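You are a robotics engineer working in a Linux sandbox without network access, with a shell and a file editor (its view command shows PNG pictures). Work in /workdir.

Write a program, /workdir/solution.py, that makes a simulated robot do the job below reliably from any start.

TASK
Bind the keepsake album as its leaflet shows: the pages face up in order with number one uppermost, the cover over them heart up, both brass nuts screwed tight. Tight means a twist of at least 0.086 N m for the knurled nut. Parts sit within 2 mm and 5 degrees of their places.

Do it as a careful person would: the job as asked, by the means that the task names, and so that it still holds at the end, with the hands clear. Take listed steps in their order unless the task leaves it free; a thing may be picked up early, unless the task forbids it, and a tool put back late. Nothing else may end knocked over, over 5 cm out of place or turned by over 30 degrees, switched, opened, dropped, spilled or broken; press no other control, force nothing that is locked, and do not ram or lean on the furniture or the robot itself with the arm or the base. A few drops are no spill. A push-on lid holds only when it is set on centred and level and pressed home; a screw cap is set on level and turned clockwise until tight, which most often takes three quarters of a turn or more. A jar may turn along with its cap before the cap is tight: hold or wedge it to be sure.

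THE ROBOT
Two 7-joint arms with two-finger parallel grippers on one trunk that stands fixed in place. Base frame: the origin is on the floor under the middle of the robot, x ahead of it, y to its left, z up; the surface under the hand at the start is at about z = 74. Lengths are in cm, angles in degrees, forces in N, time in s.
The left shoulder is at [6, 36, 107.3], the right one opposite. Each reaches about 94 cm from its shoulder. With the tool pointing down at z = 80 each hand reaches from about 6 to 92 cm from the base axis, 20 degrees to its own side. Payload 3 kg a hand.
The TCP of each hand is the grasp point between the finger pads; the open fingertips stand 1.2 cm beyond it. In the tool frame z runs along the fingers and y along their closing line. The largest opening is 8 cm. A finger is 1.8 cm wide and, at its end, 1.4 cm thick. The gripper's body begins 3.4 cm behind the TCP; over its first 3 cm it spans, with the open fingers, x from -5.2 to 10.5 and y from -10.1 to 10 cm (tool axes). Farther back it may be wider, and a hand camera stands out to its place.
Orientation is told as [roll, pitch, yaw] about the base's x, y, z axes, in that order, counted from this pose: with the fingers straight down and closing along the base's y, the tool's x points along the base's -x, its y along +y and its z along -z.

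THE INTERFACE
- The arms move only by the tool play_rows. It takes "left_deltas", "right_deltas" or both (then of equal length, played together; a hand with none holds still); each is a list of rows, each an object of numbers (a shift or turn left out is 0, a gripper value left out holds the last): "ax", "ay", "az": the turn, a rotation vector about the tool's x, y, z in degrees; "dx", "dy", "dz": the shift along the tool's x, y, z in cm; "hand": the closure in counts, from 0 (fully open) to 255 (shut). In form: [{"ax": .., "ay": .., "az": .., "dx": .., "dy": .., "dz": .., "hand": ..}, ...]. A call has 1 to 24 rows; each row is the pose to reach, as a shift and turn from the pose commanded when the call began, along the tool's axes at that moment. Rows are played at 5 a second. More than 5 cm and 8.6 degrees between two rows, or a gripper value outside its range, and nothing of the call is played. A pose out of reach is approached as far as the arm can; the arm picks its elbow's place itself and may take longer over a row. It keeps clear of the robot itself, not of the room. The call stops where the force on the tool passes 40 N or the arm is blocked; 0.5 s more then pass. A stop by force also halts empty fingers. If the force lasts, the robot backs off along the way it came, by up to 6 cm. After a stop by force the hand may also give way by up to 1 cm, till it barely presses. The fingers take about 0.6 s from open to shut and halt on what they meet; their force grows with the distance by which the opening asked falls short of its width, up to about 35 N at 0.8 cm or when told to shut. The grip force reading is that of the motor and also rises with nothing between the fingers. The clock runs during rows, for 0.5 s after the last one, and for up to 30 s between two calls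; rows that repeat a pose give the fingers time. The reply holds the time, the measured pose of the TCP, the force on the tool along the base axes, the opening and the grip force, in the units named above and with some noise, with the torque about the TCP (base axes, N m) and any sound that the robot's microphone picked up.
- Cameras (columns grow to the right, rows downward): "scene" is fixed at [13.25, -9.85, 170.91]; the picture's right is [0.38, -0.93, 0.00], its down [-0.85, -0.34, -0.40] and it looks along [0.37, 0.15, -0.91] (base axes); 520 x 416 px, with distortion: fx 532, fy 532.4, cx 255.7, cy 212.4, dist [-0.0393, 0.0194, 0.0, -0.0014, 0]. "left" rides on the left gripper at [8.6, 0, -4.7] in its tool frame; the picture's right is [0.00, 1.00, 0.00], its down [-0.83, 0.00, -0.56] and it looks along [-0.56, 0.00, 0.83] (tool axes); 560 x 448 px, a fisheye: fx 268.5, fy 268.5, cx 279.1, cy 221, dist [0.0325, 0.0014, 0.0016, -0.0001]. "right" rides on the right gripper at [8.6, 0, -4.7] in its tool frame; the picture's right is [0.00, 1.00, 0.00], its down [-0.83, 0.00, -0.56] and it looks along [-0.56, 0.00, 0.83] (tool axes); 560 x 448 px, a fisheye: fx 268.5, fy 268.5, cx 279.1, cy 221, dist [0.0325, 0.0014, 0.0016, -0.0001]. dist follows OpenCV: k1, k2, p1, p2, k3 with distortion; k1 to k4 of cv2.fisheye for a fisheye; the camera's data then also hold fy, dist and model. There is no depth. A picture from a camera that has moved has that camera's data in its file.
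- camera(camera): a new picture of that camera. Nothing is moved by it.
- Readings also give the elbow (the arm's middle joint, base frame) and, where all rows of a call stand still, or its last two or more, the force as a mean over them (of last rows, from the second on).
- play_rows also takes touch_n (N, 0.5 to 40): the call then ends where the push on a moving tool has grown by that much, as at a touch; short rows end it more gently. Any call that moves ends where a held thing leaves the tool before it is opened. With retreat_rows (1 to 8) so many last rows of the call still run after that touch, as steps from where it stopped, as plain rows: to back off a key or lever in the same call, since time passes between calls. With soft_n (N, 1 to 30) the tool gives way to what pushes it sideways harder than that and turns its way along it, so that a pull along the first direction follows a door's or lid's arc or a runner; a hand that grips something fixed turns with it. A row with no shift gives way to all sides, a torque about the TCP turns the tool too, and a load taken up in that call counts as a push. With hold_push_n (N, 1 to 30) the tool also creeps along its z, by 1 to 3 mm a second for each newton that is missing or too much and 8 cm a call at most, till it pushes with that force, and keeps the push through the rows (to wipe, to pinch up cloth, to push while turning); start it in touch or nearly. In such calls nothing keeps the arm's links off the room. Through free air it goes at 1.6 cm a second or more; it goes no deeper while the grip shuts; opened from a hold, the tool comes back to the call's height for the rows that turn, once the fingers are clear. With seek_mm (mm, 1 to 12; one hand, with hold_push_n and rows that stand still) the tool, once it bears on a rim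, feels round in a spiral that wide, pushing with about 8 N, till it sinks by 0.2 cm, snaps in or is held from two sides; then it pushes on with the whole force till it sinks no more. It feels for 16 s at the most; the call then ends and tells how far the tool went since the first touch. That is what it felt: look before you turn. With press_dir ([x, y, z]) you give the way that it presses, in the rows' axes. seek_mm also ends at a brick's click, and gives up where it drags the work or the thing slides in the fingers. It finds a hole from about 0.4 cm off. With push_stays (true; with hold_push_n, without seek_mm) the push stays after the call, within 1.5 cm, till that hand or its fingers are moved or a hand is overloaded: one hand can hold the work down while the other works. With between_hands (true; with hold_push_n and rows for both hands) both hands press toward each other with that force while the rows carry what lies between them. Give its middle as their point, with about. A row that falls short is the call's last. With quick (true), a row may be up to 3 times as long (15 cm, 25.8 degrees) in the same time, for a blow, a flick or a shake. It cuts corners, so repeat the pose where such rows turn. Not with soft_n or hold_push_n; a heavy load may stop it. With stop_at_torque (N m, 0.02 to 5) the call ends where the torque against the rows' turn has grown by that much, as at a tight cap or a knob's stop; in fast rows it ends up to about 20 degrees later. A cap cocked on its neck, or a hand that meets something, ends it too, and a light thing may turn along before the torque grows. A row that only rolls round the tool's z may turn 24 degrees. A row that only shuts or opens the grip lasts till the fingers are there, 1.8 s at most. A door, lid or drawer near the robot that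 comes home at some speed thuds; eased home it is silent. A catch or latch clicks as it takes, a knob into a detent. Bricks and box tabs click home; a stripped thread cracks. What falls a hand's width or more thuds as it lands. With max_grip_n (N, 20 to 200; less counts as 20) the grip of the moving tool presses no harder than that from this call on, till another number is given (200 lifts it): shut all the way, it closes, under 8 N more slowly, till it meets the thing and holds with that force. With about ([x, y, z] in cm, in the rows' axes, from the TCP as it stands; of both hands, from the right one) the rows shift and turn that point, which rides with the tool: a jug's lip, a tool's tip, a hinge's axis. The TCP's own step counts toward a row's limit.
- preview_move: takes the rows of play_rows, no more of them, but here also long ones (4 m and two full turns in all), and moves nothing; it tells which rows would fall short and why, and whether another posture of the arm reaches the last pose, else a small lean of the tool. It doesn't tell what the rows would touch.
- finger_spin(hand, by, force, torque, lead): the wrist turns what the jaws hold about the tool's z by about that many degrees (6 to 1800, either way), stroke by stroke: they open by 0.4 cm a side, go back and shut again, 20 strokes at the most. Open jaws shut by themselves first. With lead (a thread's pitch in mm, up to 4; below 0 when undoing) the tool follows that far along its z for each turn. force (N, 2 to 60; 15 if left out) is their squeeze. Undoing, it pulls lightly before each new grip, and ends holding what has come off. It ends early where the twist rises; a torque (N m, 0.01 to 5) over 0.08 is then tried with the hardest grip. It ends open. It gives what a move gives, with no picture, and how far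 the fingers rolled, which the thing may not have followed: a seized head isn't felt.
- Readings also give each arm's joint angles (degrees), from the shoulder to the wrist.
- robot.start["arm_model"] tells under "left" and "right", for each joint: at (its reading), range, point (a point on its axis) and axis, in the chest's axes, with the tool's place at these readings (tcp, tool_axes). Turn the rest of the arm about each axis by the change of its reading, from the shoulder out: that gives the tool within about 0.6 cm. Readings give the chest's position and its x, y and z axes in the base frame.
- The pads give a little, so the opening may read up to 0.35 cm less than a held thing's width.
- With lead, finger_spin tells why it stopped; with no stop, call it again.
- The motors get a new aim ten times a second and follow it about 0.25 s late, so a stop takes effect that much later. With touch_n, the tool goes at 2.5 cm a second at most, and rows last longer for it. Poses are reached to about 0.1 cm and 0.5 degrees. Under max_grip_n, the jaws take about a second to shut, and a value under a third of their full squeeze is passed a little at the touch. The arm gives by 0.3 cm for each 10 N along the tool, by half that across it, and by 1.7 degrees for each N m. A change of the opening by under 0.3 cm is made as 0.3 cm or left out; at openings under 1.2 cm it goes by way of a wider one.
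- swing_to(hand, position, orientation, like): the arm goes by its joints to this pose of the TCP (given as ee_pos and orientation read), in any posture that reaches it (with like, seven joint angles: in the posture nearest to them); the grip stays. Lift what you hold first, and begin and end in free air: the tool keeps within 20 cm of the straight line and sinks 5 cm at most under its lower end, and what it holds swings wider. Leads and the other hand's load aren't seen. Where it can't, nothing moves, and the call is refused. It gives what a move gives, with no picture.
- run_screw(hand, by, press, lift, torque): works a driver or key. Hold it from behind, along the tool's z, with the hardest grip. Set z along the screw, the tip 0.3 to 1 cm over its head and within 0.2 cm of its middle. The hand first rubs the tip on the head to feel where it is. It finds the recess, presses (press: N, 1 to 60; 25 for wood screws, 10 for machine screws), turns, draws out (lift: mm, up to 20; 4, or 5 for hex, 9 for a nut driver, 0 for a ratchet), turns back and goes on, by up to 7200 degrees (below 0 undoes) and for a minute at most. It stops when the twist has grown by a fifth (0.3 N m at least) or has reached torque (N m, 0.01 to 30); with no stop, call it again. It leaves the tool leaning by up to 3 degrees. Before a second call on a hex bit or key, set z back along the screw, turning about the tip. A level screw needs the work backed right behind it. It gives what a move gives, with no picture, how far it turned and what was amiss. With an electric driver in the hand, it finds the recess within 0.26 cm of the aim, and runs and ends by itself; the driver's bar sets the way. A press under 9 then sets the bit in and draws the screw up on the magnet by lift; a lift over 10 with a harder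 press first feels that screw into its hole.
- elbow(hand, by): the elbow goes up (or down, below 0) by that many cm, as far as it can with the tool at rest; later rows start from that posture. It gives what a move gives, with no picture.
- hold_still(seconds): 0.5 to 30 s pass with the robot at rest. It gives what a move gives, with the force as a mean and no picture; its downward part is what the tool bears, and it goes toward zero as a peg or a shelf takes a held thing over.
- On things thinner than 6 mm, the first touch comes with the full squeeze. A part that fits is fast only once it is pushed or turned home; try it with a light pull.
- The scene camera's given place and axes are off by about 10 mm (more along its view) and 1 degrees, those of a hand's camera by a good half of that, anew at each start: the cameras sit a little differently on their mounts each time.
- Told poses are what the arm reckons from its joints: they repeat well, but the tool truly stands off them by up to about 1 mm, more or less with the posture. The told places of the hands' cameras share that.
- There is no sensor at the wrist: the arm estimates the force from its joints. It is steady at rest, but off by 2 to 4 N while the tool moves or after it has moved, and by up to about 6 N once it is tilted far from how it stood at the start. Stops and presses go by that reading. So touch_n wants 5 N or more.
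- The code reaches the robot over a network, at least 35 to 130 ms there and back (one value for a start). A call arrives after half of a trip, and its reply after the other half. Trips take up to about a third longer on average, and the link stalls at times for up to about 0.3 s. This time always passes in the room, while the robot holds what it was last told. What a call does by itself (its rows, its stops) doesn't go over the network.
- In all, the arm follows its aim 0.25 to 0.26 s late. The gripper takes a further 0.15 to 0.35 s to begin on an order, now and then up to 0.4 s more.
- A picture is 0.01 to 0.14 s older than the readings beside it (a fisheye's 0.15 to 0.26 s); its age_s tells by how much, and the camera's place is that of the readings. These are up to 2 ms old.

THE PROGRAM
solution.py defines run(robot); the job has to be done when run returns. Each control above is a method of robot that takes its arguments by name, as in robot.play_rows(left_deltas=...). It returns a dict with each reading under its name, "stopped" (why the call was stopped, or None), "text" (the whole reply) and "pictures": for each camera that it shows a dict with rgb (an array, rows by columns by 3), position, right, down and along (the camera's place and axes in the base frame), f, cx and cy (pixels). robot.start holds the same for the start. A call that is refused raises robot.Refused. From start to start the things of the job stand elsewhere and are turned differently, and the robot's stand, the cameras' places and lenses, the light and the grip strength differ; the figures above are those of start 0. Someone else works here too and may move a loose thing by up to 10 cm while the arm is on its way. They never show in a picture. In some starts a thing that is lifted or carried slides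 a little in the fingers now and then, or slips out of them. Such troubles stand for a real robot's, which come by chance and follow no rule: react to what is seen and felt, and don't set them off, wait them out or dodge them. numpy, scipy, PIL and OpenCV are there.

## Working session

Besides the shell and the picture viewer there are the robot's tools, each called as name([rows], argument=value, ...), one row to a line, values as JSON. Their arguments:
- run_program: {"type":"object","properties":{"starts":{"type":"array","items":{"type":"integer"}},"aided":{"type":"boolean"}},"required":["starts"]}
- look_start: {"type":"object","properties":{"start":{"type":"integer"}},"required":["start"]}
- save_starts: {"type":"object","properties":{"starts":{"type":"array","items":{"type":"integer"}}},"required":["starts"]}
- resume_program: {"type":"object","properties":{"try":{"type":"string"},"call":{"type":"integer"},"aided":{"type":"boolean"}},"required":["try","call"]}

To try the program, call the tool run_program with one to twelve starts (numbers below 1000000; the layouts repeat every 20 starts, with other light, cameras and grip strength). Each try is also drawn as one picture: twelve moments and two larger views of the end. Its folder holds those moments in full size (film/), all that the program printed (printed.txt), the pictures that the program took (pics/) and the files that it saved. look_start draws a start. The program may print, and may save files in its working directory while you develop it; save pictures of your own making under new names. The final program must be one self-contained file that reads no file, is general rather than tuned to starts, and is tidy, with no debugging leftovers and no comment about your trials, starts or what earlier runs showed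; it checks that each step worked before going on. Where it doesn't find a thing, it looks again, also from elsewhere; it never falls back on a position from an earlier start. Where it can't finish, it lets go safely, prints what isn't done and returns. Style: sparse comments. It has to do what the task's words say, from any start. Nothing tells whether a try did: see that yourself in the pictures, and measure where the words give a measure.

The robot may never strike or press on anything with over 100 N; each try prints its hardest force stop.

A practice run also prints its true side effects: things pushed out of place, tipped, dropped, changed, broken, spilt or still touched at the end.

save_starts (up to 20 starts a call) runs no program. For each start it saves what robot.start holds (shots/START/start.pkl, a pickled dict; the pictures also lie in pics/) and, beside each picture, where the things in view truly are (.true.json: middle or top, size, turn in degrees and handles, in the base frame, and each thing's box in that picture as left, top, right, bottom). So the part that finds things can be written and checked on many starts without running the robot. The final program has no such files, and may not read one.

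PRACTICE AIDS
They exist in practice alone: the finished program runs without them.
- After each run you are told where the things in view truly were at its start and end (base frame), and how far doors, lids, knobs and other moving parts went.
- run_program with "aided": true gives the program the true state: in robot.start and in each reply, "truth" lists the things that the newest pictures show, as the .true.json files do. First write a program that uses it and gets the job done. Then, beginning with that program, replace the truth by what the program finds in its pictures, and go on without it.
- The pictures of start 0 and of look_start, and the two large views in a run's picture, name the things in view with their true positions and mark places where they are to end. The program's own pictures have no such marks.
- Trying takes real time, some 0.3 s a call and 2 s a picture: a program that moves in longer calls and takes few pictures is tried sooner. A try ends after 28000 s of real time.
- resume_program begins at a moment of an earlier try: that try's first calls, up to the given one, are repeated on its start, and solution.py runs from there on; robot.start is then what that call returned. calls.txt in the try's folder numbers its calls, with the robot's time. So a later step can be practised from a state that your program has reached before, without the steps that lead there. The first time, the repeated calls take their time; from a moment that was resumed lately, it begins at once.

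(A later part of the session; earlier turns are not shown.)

```bash
cd /workdir; cat src/a_head.py src/b_vision.py
```

```text
"""Binds the keepsake album: four pages and the cover onto the posts, then both nuts.

Lengths are in cm and angles in degrees.
"""
from collections import namedtuple
from functools import cached_property
from itertools import product

import cv2
import numpy as np
from scipy.ndimage import gaussian_filter1d
from scipy.optimize import least_squares
from scipy.spatial.transform import Rotation

HANDS, SIDES = ("left", "right"), (1, -1)
UP = np.array([0.0, 0.0, 1.0])
FLIP = np.diag([1.0, -1.0, -1.0])

TABLE_GUESS = 74.0
MAT_THICK, RISER = 0.9, 1.0
HALF_LENGTH, HALF_WIDTH = 7.0, 2.8
HOLE_X, HOLE_Y, HOLE_R = 5.8, 1.9, 0.35
HEART_X, DISC_X = 1.7, -5.95
BACK_THICK, PAGE_THICK, COVER_THICK = 0.5, 0.32, 0.4
POST_R, POST_HEIGHT = 0.3, 2.3
NUT_R, NUT_HEIGHT, PITCH = 0.9, 1.3, 0.1
TIP = 1.2
SWING_HEIGHT, CARRY_HEIGHT = 9.0, 5.2
GENTLE_GRIP, FULL_GRIP = 20, 200
SEAT_TORQUE, FINAL_TORQUE = 0.12, 0.16


class Trouble(Exception):
    pass


def unit(v):
    return v / (np.linalg.norm(v, axis=-1, keepdims=True) + 1e-12)


def turn(vector):
    return Rotation.from_rotvec(vector, degrees=True).as_matrix()


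def rotvec(matrix):
    return Rotation.from_matrix(matrix).as_rotvec(degrees=True)


def angle_between(a, b):
    return np.degrees(np.arccos(np.clip(unit(a) @ unit(b), -1, 1)))


def heading(v):
    return np.degrees(np.arctan2(v[1], v[0]))


def wrap(angle):
    return (angle + 180) % 360 - 180


def tool_axes(yaw, pitch=0.0, roll=0.0):
    return Rotation.from_euler("xyz", [roll, pitch, yaw], degrees=True).as_matrix() @ np.diag([-1.0, 1.0, -1.0])


class Pose(namedtuple("Pose", "R p")):
    def __call__(self, points):
        return np.asarray(points, float) @ self.R.T + self.p

    def __matmul__(self, other):
        return Pose(self.R @ other.R, self(other.p))

    def inverse(self):
        return Pose(self.R.T, -self.R.T @ self.p)

    def shifted(self, by):
        return Pose(self.R, self.p + by)

    def nudged(self, step):
        return Pose(self.R @ turn(step[3:]), self(step[:3]))

    def at_height(self, z):
        return Pose(self.R, np.array([self.p[0], self.p[1], z]))

    @property
    def tilt(self):
        return angle_between(self.R[:, 2], UP)


def level_pose(x, y, z, yaw=0.0):
    return Pose(turn(UP * yaw), np.array([x, y, z], float))


def tool_pose(point, yaw, pitch=0.0):
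    return Pose(tool_axes(yaw, pitch), np.array(point, float))


def yaw_of(tool):
    return wrap(heading(tool.R[:, 1]) - 90)


# ---------------------------------------------------------------- pictures

def told_pose(picture):
    axes = np.array([picture[k] for k in ("right", "down", "along")], float).T
    return Pose(Rotation.from_matrix(axes).as_matrix(), np.array(picture["position"], float))


class Mount:
    """A hand camera's told seat on the tool, and what is learned: its true offset and its colour cast."""

    def __init__(self, seat):
        self.seat = seat
        self.offset = np.zeros(6)
        self.cast = np.zeros(2, np.float32)


class View:
    def __init__(self, picture, mount, opening):
        self.mount, self.opening = mount, opening
        self.rgb = np.asarray(picture["rgb"], np.float32)
        self.told = told_pose(picture)
        self.tool = self.told @ mount.seat.inverse()
        self.focal = np.array([picture["f"], picture.get("fy", picture["f"])])
        self.centre = np.array([picture["cx"], picture["cy"]])
        self.dist = picture["dist"]
        logs = np.log(cv2.GaussianBlur(self.rgb, (0, 0), 0.7) + 8)
        self.tint = logs[..., [0, 2]] - logs[..., [1]]
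        self.light = logs.mean(-1)
        self.left_out = np.zeros(self.light.shape, np.uint8)

    @property
    def camera(self):
        return self.told.nudged(self.mount.offset)

    @property
    def colour(self):
        return self.tint - self.mount.cast

    @cached_property
    def brass(self):
        """Brass by its colour, with the glints on it."""
        bright = self.rgb[..., :2] > np.maximum(0.8 * self.rgb[..., :2].max((0, 1)), 170)
        around = cv2.resize(cv2.medianBlur(np.uint8(self.light[::4, ::4] * 40), 31), self.light.shape[::-1]) / 40
        brass = is_brass(self.colour)
        count, parts = cv2.connectedComponents(np.uint8(bright.all(-1) & (self.light > around + 0.25)))
        beside = cv2.dilate(brass, np.ones((5, 5))) > 0.5
        glint = np.bincount(parts[beside], minlength=count) > 0.08 * np.bincount(parts.ravel())
        glint[0] = False
        return np.maximum(brass, glint[parts])

    @cached_property
    def stands_out(self):
        around = np.float32(cv2.medianBlur(np.uint8(self.rgb), 61))
        return ramp(np.linalg.norm(np.log((self.rgb + 8) / (around + 8)), axis=-1), 0.2, 0.45)

    def project(self, points):
        c = self.camera.inverse()(points)
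        r = np.hypot(c[..., 0], c[..., 1]) + 1e-9
        t = np.arctan2(r, c[..., 2])
        t = t * np.polyval([*self.dist[3::-1], 1], t * t)
        return self.centre + self.focal * c[..., :2] * (t / r)[..., None]

    def ray(self, uv):
        flat = (uv - self.centre) / self.focal
        r = t = np.linalg.norm(flat)
        for _ in range(5):
            t = r / np.polyval([*self.dist[3::-1], 1], t * t)
        return self.camera.R @ np.append(unit(flat) * np.sin(t), np.cos(t))

    def sees(self, points):
        """Which points lie in the picture and not behind the gripper."""
        uv = self.project(points)
        size = np.array(self.rgb.shape[1::-1])
        inside = ((uv > 3) & (uv < size - 4)).all(-1) & (np.linalg.norm(uv - size / 2, axis=-1) < 0.505 * size[0])
        back = self.tool.inverse()
        eye, q = back(self.camera.p), back(points)
        along = eye[0] / np.maximum(eye[0] - q[..., 0], 1e-3)
        y, z = np.moveaxis(eye[1:] + (q[..., 1:] - eye[1:]) * along[..., None], -1, 0)
        side = np.abs(y) - self.opening / 2
        finger = (z < 2.1) & (side > -0.15) & (side < 2.2 + np.clip(1.2 - z, 0, 2)) & (along < 1.15)
        return inside & ~finger & (z > -2.2)

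    def leave_out(self, cloud):
        if self.sees(cloud).any():
            cv2.fillConvexPoly(self.left_out, cv2.convexHull(np.int32(np.round(self.project(cloud)))), 1)

    def sample(self, image, uv):
        uv = uv.astype(np.float32)
        return cv2.remap(image, uv[..., 0], uv[..., 1], cv2.INTER_LINEAR, borderMode=cv2.BORDER_REPLICATE)


def ramp(value, zero, one):
    return np.clip((value - zero) / (one - zero), 0, 1)


# Colours are log(R/G) and log(B/G), counted from those of the mat.

def is_brass(c):
    return ramp(c[..., 1], -0.55, -0.9) * ramp(c[..., 0], -0.05, 0.1) * ramp(c[..., 0], 0.95, 0.75)


def off_mat(c):
    return np.hypot(c[..., 0] / 0.18, c[..., 1] / 0.2) > 1.35


def is_green(c):
    return ramp(c[..., 0], -0.15, -0.35) * ramp(c[..., 1], -0.15, -0.4)


def is_pink(c):
    return ramp(c.sum(-1), 0.08, 0.2) * ramp(c[..., 0], 0.04, 0.12) * ramp(c[..., 1], -0.15, 0.0) * ramp(c[..., 0], 0.95, 0.75)


def is_yellow(c):
    return ramp(c[..., 0] * 0.8 + c[..., 1], -0.25, -0.45) * ramp(c[..., 0], -0.2, -0.05) * ramp(c[..., 0], 0.5, 0.35)


def is_blue(c):
    return ramp(c[..., 1], 0.15, 0.33) * ramp(c[..., 0], 0.0, -0.12)


def is_teal(c):
    return ramp(c[..., 0], -0.1, -0.25) * ramp(np.abs(c[..., 1] - 0.03), 0.27, 0.14)


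class Chart:
    """A level grid over the table, onto which pictures are laid."""

    def __init__(self, centre, half, z, scale):
        self.scale = scale
        self.corner = np.array(centre[:2], float) - half
        nx, ny = (np.broadcast_to(half, 2) * 2 * scale).astype(int)
        x, y = np.meshgrid(np.arange(nx) / scale, np.arange(ny) / scale)
        self.points = np.stack([x + self.corner[0], y + self.corner[1], np.full(x.shape, z)], -1)

    def lay(self, view):
        """The view's colours on the grid, and where they count."""
        steep = unit(view.camera.p - self.points)[..., 2] > 0.45
        return view.sample(view.colour, view.project(self.points)), view.sees(self.points) & steep

    def cells(self, points):
        return (np.asarray(points)[..., :2] - self.corner) * self.scale

    def read(self, image, points):
        x, y = np.moveaxis(np.round(self.cells(points)).astype(int), -1, 0)
        return image[np.clip(y, 0, image.shape[0] - 1), np.clip(x, 0, image.shape[1] - 1)]


def learn_cast(view, chart):
    """The mat is the commonest smooth, bright, bluish-grey colour on the table."""
    uv = view.project(chart.points)
    tint, light = view.sample(view.tint, uv), view.sample(view.light, uv)
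    good = chart.lay(view)[1] & (light > 4.2) & (light < 5.45)
    tint = tint[good]
    warmth = tint[:, 0] - tint[:, 1]
    tint = tint[warmth < np.percentile(warmth, 90) - 0.35] if np.ptp(np.percentile(warmth, [30, 90])) > 0.4 else tint
    cast = np.median(tint, 0)
    for _ in range(4):
        cast = np.median(tint[np.linalg.norm(tint - cast, axis=1) < 0.1], 0)
    view.mount.cast = cast.astype(np.float32)


# ---------------------------------------------------------------- shapes

def ring(radius, z, count=48):
    a = np.linspace(0, 2 * np.pi, count, endpoint=False)
    return np.stack([radius * np.cos(a), radius * np.sin(a), np.full(count, z)], -1)


def rectangle(x0, x1, half, corner):
    """Points on a rectangle's sides, short of the corners, and their outward directions."""
    long, short = np.arange(x0 + corner, x1 - corner, 0.3), np.linspace(corner - half, half - corner, 22)
    points, out = [], []
    for s, end in ((1, x1), (-1, x0)):
        points += [[x, s * half, 0] for x in long] + [[end, y, 0] for y in short]
        out += [[0, s, 0]] * len(long) + [[s, 0, 0]] * len(short)
    return np.array(points, float), np.array(out, float)


def silhouette(cloud, eye, count):
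    """Evenly spaced points on the outline of a convex cloud, and their outward directions."""
    along = unit(cloud.mean(0) - eye)
    a = unit(np.cross(along, [0.6, 0.8, 0.01]))
    plane = np.array([a, np.cross(along, a)])
    flat = (cloud - eye) @ plane.T / ((cloud - eye) @ along)[:, None]
    order = cv2.convexHull(np.float32(flat * 100), returnPoints=False).ravel()
    order = np.append(order, order[0])
    run = np.append(0, np.cumsum(np.linalg.norm(np.diff(flat[order], axis=0), axis=1)))
    at = np.linspace(0, run[-1], count, endpoint=False)
    points = np.stack([np.interp(at, run, cloud[order, k]) for k in range(3)], -1)
    tangent = np.roll(points, -1, 0) - np.roll(points, 1, 0)
    out = unit(np.cross(tangent, points - eye))
    return points, out * np.sign((out * (points - cloud.mean(0))).sum(-1))[:, None], unit(tangent)


class Sheet:
    """A page or cover. Origin in the middle of its face, x toward the holes."""
    trust = 0.0

    def __init__(self, name, matches, thick, kind="page"):
        self.name, self.matches, self.thick, self.kind = name, matches, thick, kind

    def shows(self, view):
        return self.matches(view.colour)

    def face_up(self, pose, view):
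        """Whether the heart, or the disc with the number, shows where it should."""
        mark = ring(0.45, 0) + [HEART_X if self.kind == "cover" else DISC_X, 0, 0]
        return view.sample(self.shows(view), view.project(pose(mark))[None]).mean() < 0.5

    def outline(self, eye):
        points, out = rectangle(-HALF_LENGTH, HALF_LENGTH, HALF_WIDTH, 0.55)
        if self.kind == "back":
            return points, out, np.cross(out, UP)
        # Where the side shows, its lower edge is the outline; a sliver of side blurs the edge.
        sight = eye - points
        side = (sight * out).sum(-1) * self.thick / (sight ** 2).sum(-1)
        points[side > 0, 2] = -self.thick
        if self.kind == "page":
            clear = (side < 0.001) | (side > 0.013)
            frame, away = rectangle(-4.8, 3.8, 2.4, 0.3)
            points, out = np.vstack([points[clear], frame + 0.02 * UP]), np.vstack([out[clear], -away])
        for s in (1, -1):
            inward = -ring(1, 0, 24)
            rim = [HOLE_X, s * HOLE_Y, 0] - HOLE_R * inward
            near = (unit((eye - rim) * [1, 1, 0]) * inward).sum(-1) < -0.3
            points, out = np.vstack([points, rim[near]]), np.vstack([out, inward[near]])
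        return points, out, np.cross(out, UP)

    def pattern(self, x, y):
        """Masks over the face: its own colour, other colours, and the heart's place."""
        def box(x0, x1, half):
            return (x > x0) & (x < x1) & (np.abs(y) < half)
        face, round_it = box(-6.8, 6.8, 2.65), box(-8.2, 8.2, 4.0) & ~box(-7.2, 7.2, 3.0)
        heart = np.hypot(x - HEART_X, y) < 1.0
        if self.kind == "page":
            frame, disc = box(-5.0, 3.8, 2.4), np.hypot(x - DISC_X, y) < 0.8
            return face & ~frame & ~disc, [round_it, disc | (frame & ~box(-4.7, 3.5, 2.1))], heart
        return face & (np.hypot(x - HEART_X, y) > 1.8), [round_it], heart


class Posts:
    """The upper ends of the posts on the given sides, in the frame of the back cover."""
    trust = 0.25

    def __init__(self, sides):
        self.tips = np.array([[HOLE_X, s * HOLE_Y, POST_HEIGHT] for s in sides])

    def shows(self, view):
        """By colour alone the yellow page would pass for brass."""
        return view.brass * view.stands_out

    def outline(self, eye):
        end = np.vstack([ring(POST_R, -0.6), ring(POST_R, -0.16), ring(0.18, 0)])
        points, out, tangent = (np.vstack(p) for p in zip(*[silhouette(end + tip, eye, 48) for tip in self.tips]))
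        keep = points[:, 2] > POST_HEIGHT - 0.58
        return points[keep], out[keep], tangent[keep]


class Nut:
    """Origin in the middle, z along the thread. The side mirrors what it stands on, so its foot can be left out."""
    trust = 0.05
    cloud = np.vstack([ring(NUT_R - inset, s * (NUT_HEIGHT / 2 - drop))
                       for s in (1, -1) for inset, drop in ((0.02, 0.1), (0.1, 0))])

    def __init__(self, lowest):
        self.lowest = lowest

    def shows(self, view):
        return view.brass

    def outline(self, eye):
        points, out, tangent = silhouette(self.cloud, eye, 64)
        keep = points[:, 2] > self.lowest
        return points[keep], out[keep], tangent[keep]


SHEETS = [Sheet("page four", is_green, PAGE_THICK), Sheet("page three", is_pink, PAGE_THICK),
          Sheet("page two", is_yellow, PAGE_THICK), Sheet("page one", is_blue, PAGE_THICK),
          Sheet("the cover", is_teal, COVER_THICK, "cover")]
BACK = Sheet("the back cover", is_teal, BACK_THICK, "back")
POSTS, NUT, NUT_TOP = Posts(SIDES), Nut(-NUT_HEIGHT), Nut(-0.3)


def search_sheet(sheet, view, chart, yaws):
    """The best level pose of a sheet on the chart, and its score (1 is a full match)."""
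    colour, seen = chart.lay(view)
    own = np.float32((sheet.matches(colour) - 0.5) * seen)
    red = np.float32(ramp(colour[..., 0], 0.6, 0.9) * ramp(colour[..., 1], -0.4, -0.2) * seen)
    reach = int(9.2 * chart.scale)
    gx, gy = np.meshgrid(*[np.arange(-reach, reach + 1) / chart.scale] * 2)

    def mean(image, weights):
        return cv2.filter2D(image, -1, np.float32(weights), borderType=cv2.BORDER_CONSTANT)

    best = (-9, None)
    for yaw in yaws:
        c, s = np.cos(np.radians(yaw)), np.sin(np.radians(yaw))
        face, others, heart = sheet.pattern(c * gx + s * gy, c * gy - s * gx)
        score = mean(own, face / face.sum() - sum(m / m.sum() for m in others) / len(others))
        if sheet.kind == "cover":
            score += 0.5 * (mean(red, heart / heart.sum()) - 1)
        elif sheet.kind == "back":
            score -= 3 * mean(red, (face | heart) / heart.sum())
        at = np.unravel_index(score.argmax(), score.shape)
        if score[at] > best[0]:
            best = (score[at], level_pose(*chart.points[at], yaw))
    return best


# ---------------------------------------------------------------- fitting outlines

Fit = namedtuple("Fit", "pose share")


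def edge_profiles(shape, pose, view, reach):
    """How much of an edge there is along each outline point's normal, in half pixels."""
    points, out, tangent = shape.outline(pose.inverse()(view.camera.p))
    keep = view.sees(pose(points))
    if keep.sum() < 8:
        return None
    points, out, tangent = points[keep], out[keep], tangent[keep]
    uv = view.project(pose(points))
    along = unit(view.project(pose(points + 0.01 * tangent)) - uv)
    normal = along[:, ::-1] * [1, -1]
    normal *= np.sign((normal * (view.project(pose(points + 0.01 * out)) - uv)).sum(-1))[:, None]
    steps = np.arange(-2 * reach - 6, 2 * reach + 7) / 2
    line = uv[:, None] + steps[None, :, None] * normal[:, None]
    rgb, own = (np.mean([view.sample(image, line + k * along[:, None]) for k in (-1, 0, 1)], 0)
                for image in (view.rgb, shape.shows(view)))
    slope = np.linalg.norm(gaussian_filter1d(rgb, 1.4, axis=1, order=1), axis=-1)
    n = len(steps)
    step = sum(own[:, 6 - k:n - 6 - k] - own[:, 6 + k:n - 6 + k] for k in range(3, 7)) / 4
    contrast = slope[:, 6:-6] / (rgb[:, 6:-6].mean(-1) + 25)
    return points, uv, normal, slope, contrast * (np.clip(step, 0, 1) + shape.trust)


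def find_edges(shape, pose, view, reach):
    found = edge_profiles(shape, pose, view, reach)
    if found is None:
        return None
    points, uv, normal, slope, score = found
    rows = np.arange(len(points))
    k = score.argmax(1)
    weight = ramp(score[rows, k], 0.003, 0.02)
    k = k + 6
    k = k - 2 + np.stack([slope[rows, k + d] for d in range(-2, 3)], -1).argmax(1)
    a, b, c = (slope[rows, k + d] for d in (-1, 0, 1))
    part = np.clip(0.5 * (c - a) / np.maximum(2 * b - a - c, 1e-6), -1, 1)
    return points, uv + normal * ((k + part - 6) / 2 - reach)[:, None], normal, weight


def fit(shape, start, views, spread, reaches=(8, 5, 3, 2), mount=None):
    """Moves the shape (and the camera's seat, if given) till its outline lies on the views' edges.

    spread is the doubt about start, along and about the shape's own axes.
    """
    doubt = np.array([*spread, *([1.0] * 3 + [1.5] * 3 if mount else [])], float)
    x = np.append(np.zeros(6), mount.offset if mount else [])
    share = 0.0

    def misses(x, edges):
        if mount:
            mount.offset = x[6:]
        pose = start.nudged(x[:6])
        return np.concatenate([((v.project(pose(p)) - uv) * n).sum(-1) for v, (p, uv, n, _) in edges])

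    for reach in reaches:
        edges = [(v, find_edges(shape, start.nudged(x[:6]), v, reach)) for v in views]
        edges = [e for e in edges if e[1] is not None]
        if not edges:
            return Fit(start, 0.0)
        weight = np.concatenate([e[3] for _, e in edges])
        for scale in (max(reach / 2, 0.8), max(reach / 4, 0.5), max(reach / 6, 0.5)):
            miss = misses(x, edges)
            slopes = np.stack([(misses(x + 1e-4 * d, edges) - miss) / 1e-4 for d in np.eye(len(x))], -1)
            w = weight / (1 + (miss / scale) ** 2)
            stiffness = slopes.T @ (slopes * w[:, None]) + np.diag(doubt ** -2)
            x = x - np.linalg.solve(stiffness, slopes.T @ (w * miss) + x / doubt ** 2)
        share = float(np.mean((weight > 0.3) & (np.abs(misses(x, edges)) < 1.0)))
    return Fit(start.nudged(x[:6]), share)


def agreement(shape, pose, views):
    """The share of the outline that lies on edges, with the shape kept where it is."""
    return fit(shape, pose, views, [1e-3] * 6, (2,)).share


def find_sheet(sheet, view, near, reach, yaws):
    """Searches one view around a pose, then fits the outline: level at first, then leaning either way."""
    score, pose = search_sheet(sheet, view, Chart(near.p, reach + 7, near.p[2], 4), heading(near.R[:, 0]) + yaws)
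    if score < 0.3:
        return Fit(pose, 0.0)
    best = fit(sheet, pose, [view], (1, 1, 1, 3, 3, 5), (10, 8, 5, 3, 2))
    for roll, pitch in ((30, 0), (-30, 0), (0, 15), (0, -15)):
        if best.share < 0.6:
            leaning = fit(sheet, pose.nudged([0, 0, 0.7, roll, pitch, 0]), [view], (1, 1, 1, 8, 8, 5), (14, 10, 8, 5, 3, 2))
            best = leaning if leaning.share > 0.6 else best
    return best


def calibrate(sheet, near, views):
    """Learns the camera's seat from views of one sheet at rest. Gives the sheet's fit."""
    mount = views[0].mount
    mount.offset = np.zeros(6)
    found = [(v, find_sheet(sheet, v, near, 4, np.arange(-9, 10, 3))) for v in views]
    found = [(v, v.told.inverse() @ f.pose) for v, f in found if f.share > 0.5]
    if len(found) < len(views) - 1:
        return Fit(near, 0.0)
    corners = [[x, y, 0] for x in (-6, 6) for y in (-2, 2)]

    def misses(x):
        return np.ravel([(v.told.nudged(x[6:]) @ seen)(corners) - near.nudged(x[:6])(corners) for v, seen in found])

    x = least_squares(misses, np.zeros(12), loss="soft_l1", f_scale=0.1).x
    mount.offset = x[6:]
    pose = fit(sheet, near.nudged(x[:6]), views, (1, 1, 1, 3, 3, 5), (5, 3, 2, 2), mount).pose
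    return Fit(pose, min(agreement(sheet, pose, [v]) for v in views))


# ---------------------------------------------------------------- nuts in pictures

def measure_patch(view, pixels, z):
    """A patch's place at height z, its convex outline, and its width and length there."""
    hull = cv2.convexHull(pixels)
    m = cv2.moments(hull)
    ray = view.ray(np.array([m["m10"], m["m01"]]) / max(m["m00"], 1))
    distance = (z - view.camera.p[2]) / min(ray[2], -0.4)
    sides = (np.sort(cv2.minAreaRect(hull)[1]) + 1) * distance / view.focal[0]
    return view.camera.p + distance * ray, hull, sides * (m["m00"] >= 12 and ray[2] < -0.4)


def brass_blobs(view, z):
    """The places at height z and the outlines of brass patches of a nut's size. One of two nuts' size is halved."""
    mask = cv2.morphologyEx(np.uint8(view.brass * (1 - view.left_out) > 0.4), cv2.MORPH_CLOSE, np.ones((3, 3)))
    patches = []
    for contour in cv2.findContours(mask, cv2.RETR_EXTERNAL, cv2.CHAIN_APPROX_NONE)[0]:
        pixels = contour[:, 0]
        patches.append(measure_patch(view, pixels, z))
        width, length = patches[-1][2]
        if 1.5 < width < 2.9 < length < 5.2:
            centred = pixels - pixels.mean(0)
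            along = centred @ np.linalg.svd(centred, full_matrices=False)[2][0]
            patches[-1:] = [measure_patch(view, pixels[half], z) for half in (along < 0, along >= 0)]
    return [(place, hull) for place, hull, (width, length) in patches
            if width > 0.6 and 1.2 < length < 3.3 and view.sees(place)]


def overlap(pose, view, hull):
    outline = cv2.convexHull(np.float32(view.project(pose(Nut.cloud))))
    hull = np.float32(hull)
    common = cv2.intersectConvexConvex(outline, hull)[0]
    return common / (cv2.contourArea(outline) + cv2.contourArea(hull) - common)


def knurling(lying, view):
    """How plainly grooves run along the upper side of a nut that is taken to lie."""
    x, z = np.meshgrid(np.radians(np.arange(-35, 36, 2.0)), np.arange(-0.45, 0.46, 0.03))
    x = x + np.arctan2(*lying.inverse()(view.camera.p)[1::-1])
    light = view.sample(view.light, view.project(lying(np.stack([NUT_R * np.cos(x), NUT_R * np.sin(x), z], -1))))
    along, across = np.gradient(light - cv2.GaussianBlur(light, (0, 0), 3))
    return np.median(np.abs(across)) - np.median(np.abs(along))


def measure_nut(views, near):
    """Fits a standing or a lying nut to views from several places. Its z points up or to either end."""
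    hulls, across, places = [], [], []
    for view in views:
        blobs = [b for b in brass_blobs(view, near[2]) if np.linalg.norm(b[0] - near) < 2.2]
        if not blobs:
            return None
        place, hull = min(blobs, key=lambda b: np.linalg.norm(b[0] - near))
        ray = unit(place - view.camera.p)
        hulls.append(hull)
        across.append(np.eye(3) - np.outer(ray, ray))
        places.append(across[-1] @ place)
    middle = np.linalg.solve(sum(across) + 0.01 * np.eye(3), sum(places) + 0.01 * near)

    def match(pose):
        return np.mean([overlap(pose, view, hull) for view, hull in zip(views, hulls)])

    lying = max((Pose(turn(UP * a) @ turn([0, 90, 0]), middle) for a in range(0, 180, 10)), key=match)
    lying = fit(NUT, lying, views, (0.3, 0.3, 0.3, 8, 3, 0.01), (7, 4, 3, 2))
    standing = fit(NUT_TOP, Pose(np.eye(3), middle), views, (0.3, 0.3, 0.3, 0.3, 0.3, 0.01), (7, 4, 3, 2))
    grooves = np.median([knurling(lying.pose, view) for view in views])
    evidence = match(lying.pose) - match(standing.pose) + 0.3 * (lying.share - standing.share) + 20 * (grooves - 0.007)
    best = lying if evidence > 0 else standing
    return best.pose if match(best.pose) > 0.55 and best.share > 0.4 else None


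def hole_contrast(pose, view):
    """How much darker than its rim the middle of the end that faces the camera is."""
    end = np.sign(pose.inverse()(view.camera.p)[2]) * NUT_HEIGHT / 2
    rings = pose(np.array([ring(r, end, 24) for r in (0.05, 0.13, 0.21, 0.44, 0.52, 0.6)]))
    light = view.sample(view.light, view.project(rings))
    inside, outside = light[:3].mean(0), light[3:].mean(0)
    expected = outside.mean() + (outside - np.roll(outside, 12)) / 8
    return np.sort(expected - inside)[-10:].mean()


def closed_end(pose, views):
    """The direction of the nut's closed end, from the views that face one of its ends best."""
    axis = pose.R[:, 2]
    facing = np.array([axis @ unit(view.camera.p - pose.p) for view in views])
    useful = np.flatnonzero(np.abs(facing) > 0.6 * np.abs(facing).max())
    votes = [facing[k] * np.clip(0.22 - hole_contrast(pose, views[k]), -0.3, 0.3) for k in useful]
    return axis if sum(votes) > 0 else -axis
```

```bash
cd /workdir; cat src/c_arm.py
```

```text
# ---------------------------------------------------------------- arms

class Arm:
    def __init__(self, robot, side, readings):
        self.robot, self.side, self.readings = robot, side, readings
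        self.sign = 1 if side == "left" else -1
        self.model = {k: np.array(v, float) for k, v in robot.start["arm_model"][side].items()}
        self.chest = Pose(np.array(readings["chest axes"]).T, np.array(readings["chest position"]))
        self.shoulder = self.chest(self.model["point"][0])
        self.mount = Mount(self.tool.inverse() @ told_pose(robot.start["pictures"][side]))
        self.mat = TABLE_GUESS + MAT_THICK
        self.aim = self.tool
        self.home = None
        self.calibrated = self.parked = False

    def read(self, name):
        return np.array(self.readings[f"{self.side}_{name}"], float)

    @property
    def tool(self):
        roll, pitch, yaw = self.read("orientation")
        return Pose(tool_axes(yaw, pitch, roll), self.read("ee_pos"))

    @property
    def opening(self):
        return float(self.read("width"))

    @property
    def empty(self):
        return self.home is None or self.opening < 0.8

    def call(self, control, **arguments):
        reply = getattr(self.robot, control)(**arguments)
        self.readings.update(reply)
        if reply["stopped"]:
            self.aim = self.tool
        return reply

    def look(self):
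        self.call("hold_still", seconds=0.5)
        return View(self.robot.camera(camera=self.side)["pictures"][self.side], self.mount, self.opening)

    def forward(self, joints):
        m, pose = self.model, self.chest
        for R, point in zip(turn(m["axis"] * (joints - m["at"])[:, None]), m["point"]):
            pose = pose @ Pose(R, point - R @ point)
        return pose @ Pose(m["tool_axes"].T, m["tcp"])

    def posture(self, pose):
        """Joint angles for a pose with the elbow as upright as may be, or None."""
        low, high = self.model["range"].T + np.array([[4], [-4]])
        bearing = -self.sign * heading(pose.p - self.shoulder)
        wrist = wrap(bearing + self.sign * yaw_of(pose) + 45) - 45
        rest = np.array([bearing, 25, 0, 125, 0, 35, wrist])

        def miss(joints):
            off = pose.inverse() @ self.forward(joints)
            return np.concatenate([off.p * 3, rotvec(off.R), (joints - rest) * [0.02, 0, 0.03, 0, 0.02, 0, 0]])

        for swivel in (0, 25, -25):
            start = np.clip(rest + swivel * np.array([1, 0, -1, 0, 1, 0, 0]), low + 1, high - 1)
            found = least_squares(miss, start, bounds=(low, high), xtol=1e-4, ftol=1e-4, max_nfev=40)
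            if np.abs(found.fun[:6]).max() < 0.3:
                return found.x
        return None

    def reaches(self, *poses):
        return all(self.posture(pose) is not None for pose in poses)

    def play(self, poses, **options):
        """Plays the poses and rests at the last. True unless something stopped the arm."""
        poses, opening = [*poses, poses[-1]], self.opening
        self.parked = False
        for k in range(0, len(poses), 24):
            part = poses[k:k + 24]
            steps = [self.aim.inverse() @ pose for pose in part]
            rows = [dict(zip(("dx", "dy", "dz", "ax", "ay", "az"), map(float, [*s.p, *rotvec(s.R)]))) for s in steps]
            reply = self.call("play_rows", **{f"{self.side}_deltas": rows}, **options)
            if reply["stopped"] or "out of reach" in reply["text"]:
                self.aim = self.tool
                if "left the tool" in reply["text"]:
                    # Left to close, the fingers could catch a post.
                    self.grip(opening + 1.4)
                return False
            self.aim = part[-1]
        return True

    def glide(self, *poses, step=3.5, **options):
        """Straight lines through the poses."""
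        path = [self.aim]
        for end in poses:
            start = path[-1]
            shift, spin = end.p - start.p, rotvec(start.R.T @ end.R)
            count = int(max(1, np.ceil(np.linalg.norm(shift) / step), np.ceil(np.linalg.norm(spin) / 7.5)))
            path += [Pose(start.R @ turn(spin * f), start.p + shift * f) for f in np.arange(1, count + 1) / count]
        return self.play(path[1:], **options)

    def lower(self, pose, step=0.15):
        """Feels its way down to a pose and gives how far short of it a firm touch came."""
        for _ in range(4):
            before = self.tool.p[2]
            if self.glide(pose, step=step, touch_n=7):
                return 0.0
            if before - self.tool.p[2] < 0.12:
                break
        return float(self.tool.p[2] - pose.p[2])

    def rise(self, height):
        """Straight up, also past a slip, till the TCP is at least that far over the mat."""
        for _ in range(2):
            if self.aim.p[2] < self.mat + height:
                self.glide(self.aim.at_height(self.mat + height), step=1.5)

    def swing(self, pose):
        joints = self.posture(pose)
        if joints is None:
            return False
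        angles = Rotation.from_matrix(pose.R @ tool_axes(0)).as_euler("xyz", degrees=True)
        try:
            reply = self.call("swing_to", hand=self.side, position=pose.p.tolist(),
                              orientation=angles.tolist(), like=joints.tolist())
        except self.robot.Refused:
            return False
        self.parked = False
        self.aim = self.tool if reply["stopped"] else pose
        return not reply["stopped"]

    def move(self, pose):
        """Near poses in a line, far ones by the joints, well over the table."""
        if np.linalg.norm(pose.p - self.aim.p) < 14 and np.linalg.norm(rotvec(self.aim.R.T @ pose.R)) < 32:
            return self.glide(pose)
        self.rise(SWING_HEIGHT)
        over = pose.at_height(max(pose.p[2], self.mat + SWING_HEIGHT))
        return self.swing(over) and (over.p[2] == pose.p[2] or self.glide(pose))

    def carry(self, pose, height):
        """Takes a held thing low over the table to above a pose."""
        over = pose.at_height(max(pose.p[2], self.mat + height))
        joints = self.posture(over)
        if joints is None:
            return False
        self.rise(height)
        if self.empty:
            return False
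        if abs(joints[6] - self.read("joint angles")[6]) > 150:
            return self.move(over)
        return self.glide(over, step=2.5)

    def park(self):
        if not self.parked:
            self.rise(SWING_HEIGHT)
            self.parked = self.swing(tool_pose(self.shoulder + [34, 0, 20], 0))

    def grip(self, opening, force=GENTLE_GRIP):
        row = {"hand": float(np.clip(255 * (1 - opening / 8), 0, 255))}
        self.home = None
        return not self.call("play_rows", **{f"{self.side}_deltas": [row] * 2}, max_grip_n=force)["stopped"]

    def holds(self, width):
        return not self.empty and abs(self.opening - width + 0.08) < 0.3

    def take(self, width):
        if self.grip(0):
            self.home = self.aim
        return self.holds(width)

    def put_back(self):
        """Sets what is still held down where it belongs, and lets go."""
        if self.home is None:
            return
        home = self.home
        if self.carry(home, CARRY_HEIGHT) and self.glide(home.shifted(UP * 1.2), step=1.5):
            self.lower(home)
        self.grip(self.opening + 1.6)

    def spin(self, by, torque):
        """Turns a nut with the fingers. True if the twist rose to the torque."""
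        reply = self.call("finger_spin", hand=self.side, by=by, lead=float(np.copysign(10 * PITCH, by)), torque=torque, force=15)
        self.aim = self.tool
        return "twist" in (reply["stopped"] or "")
```

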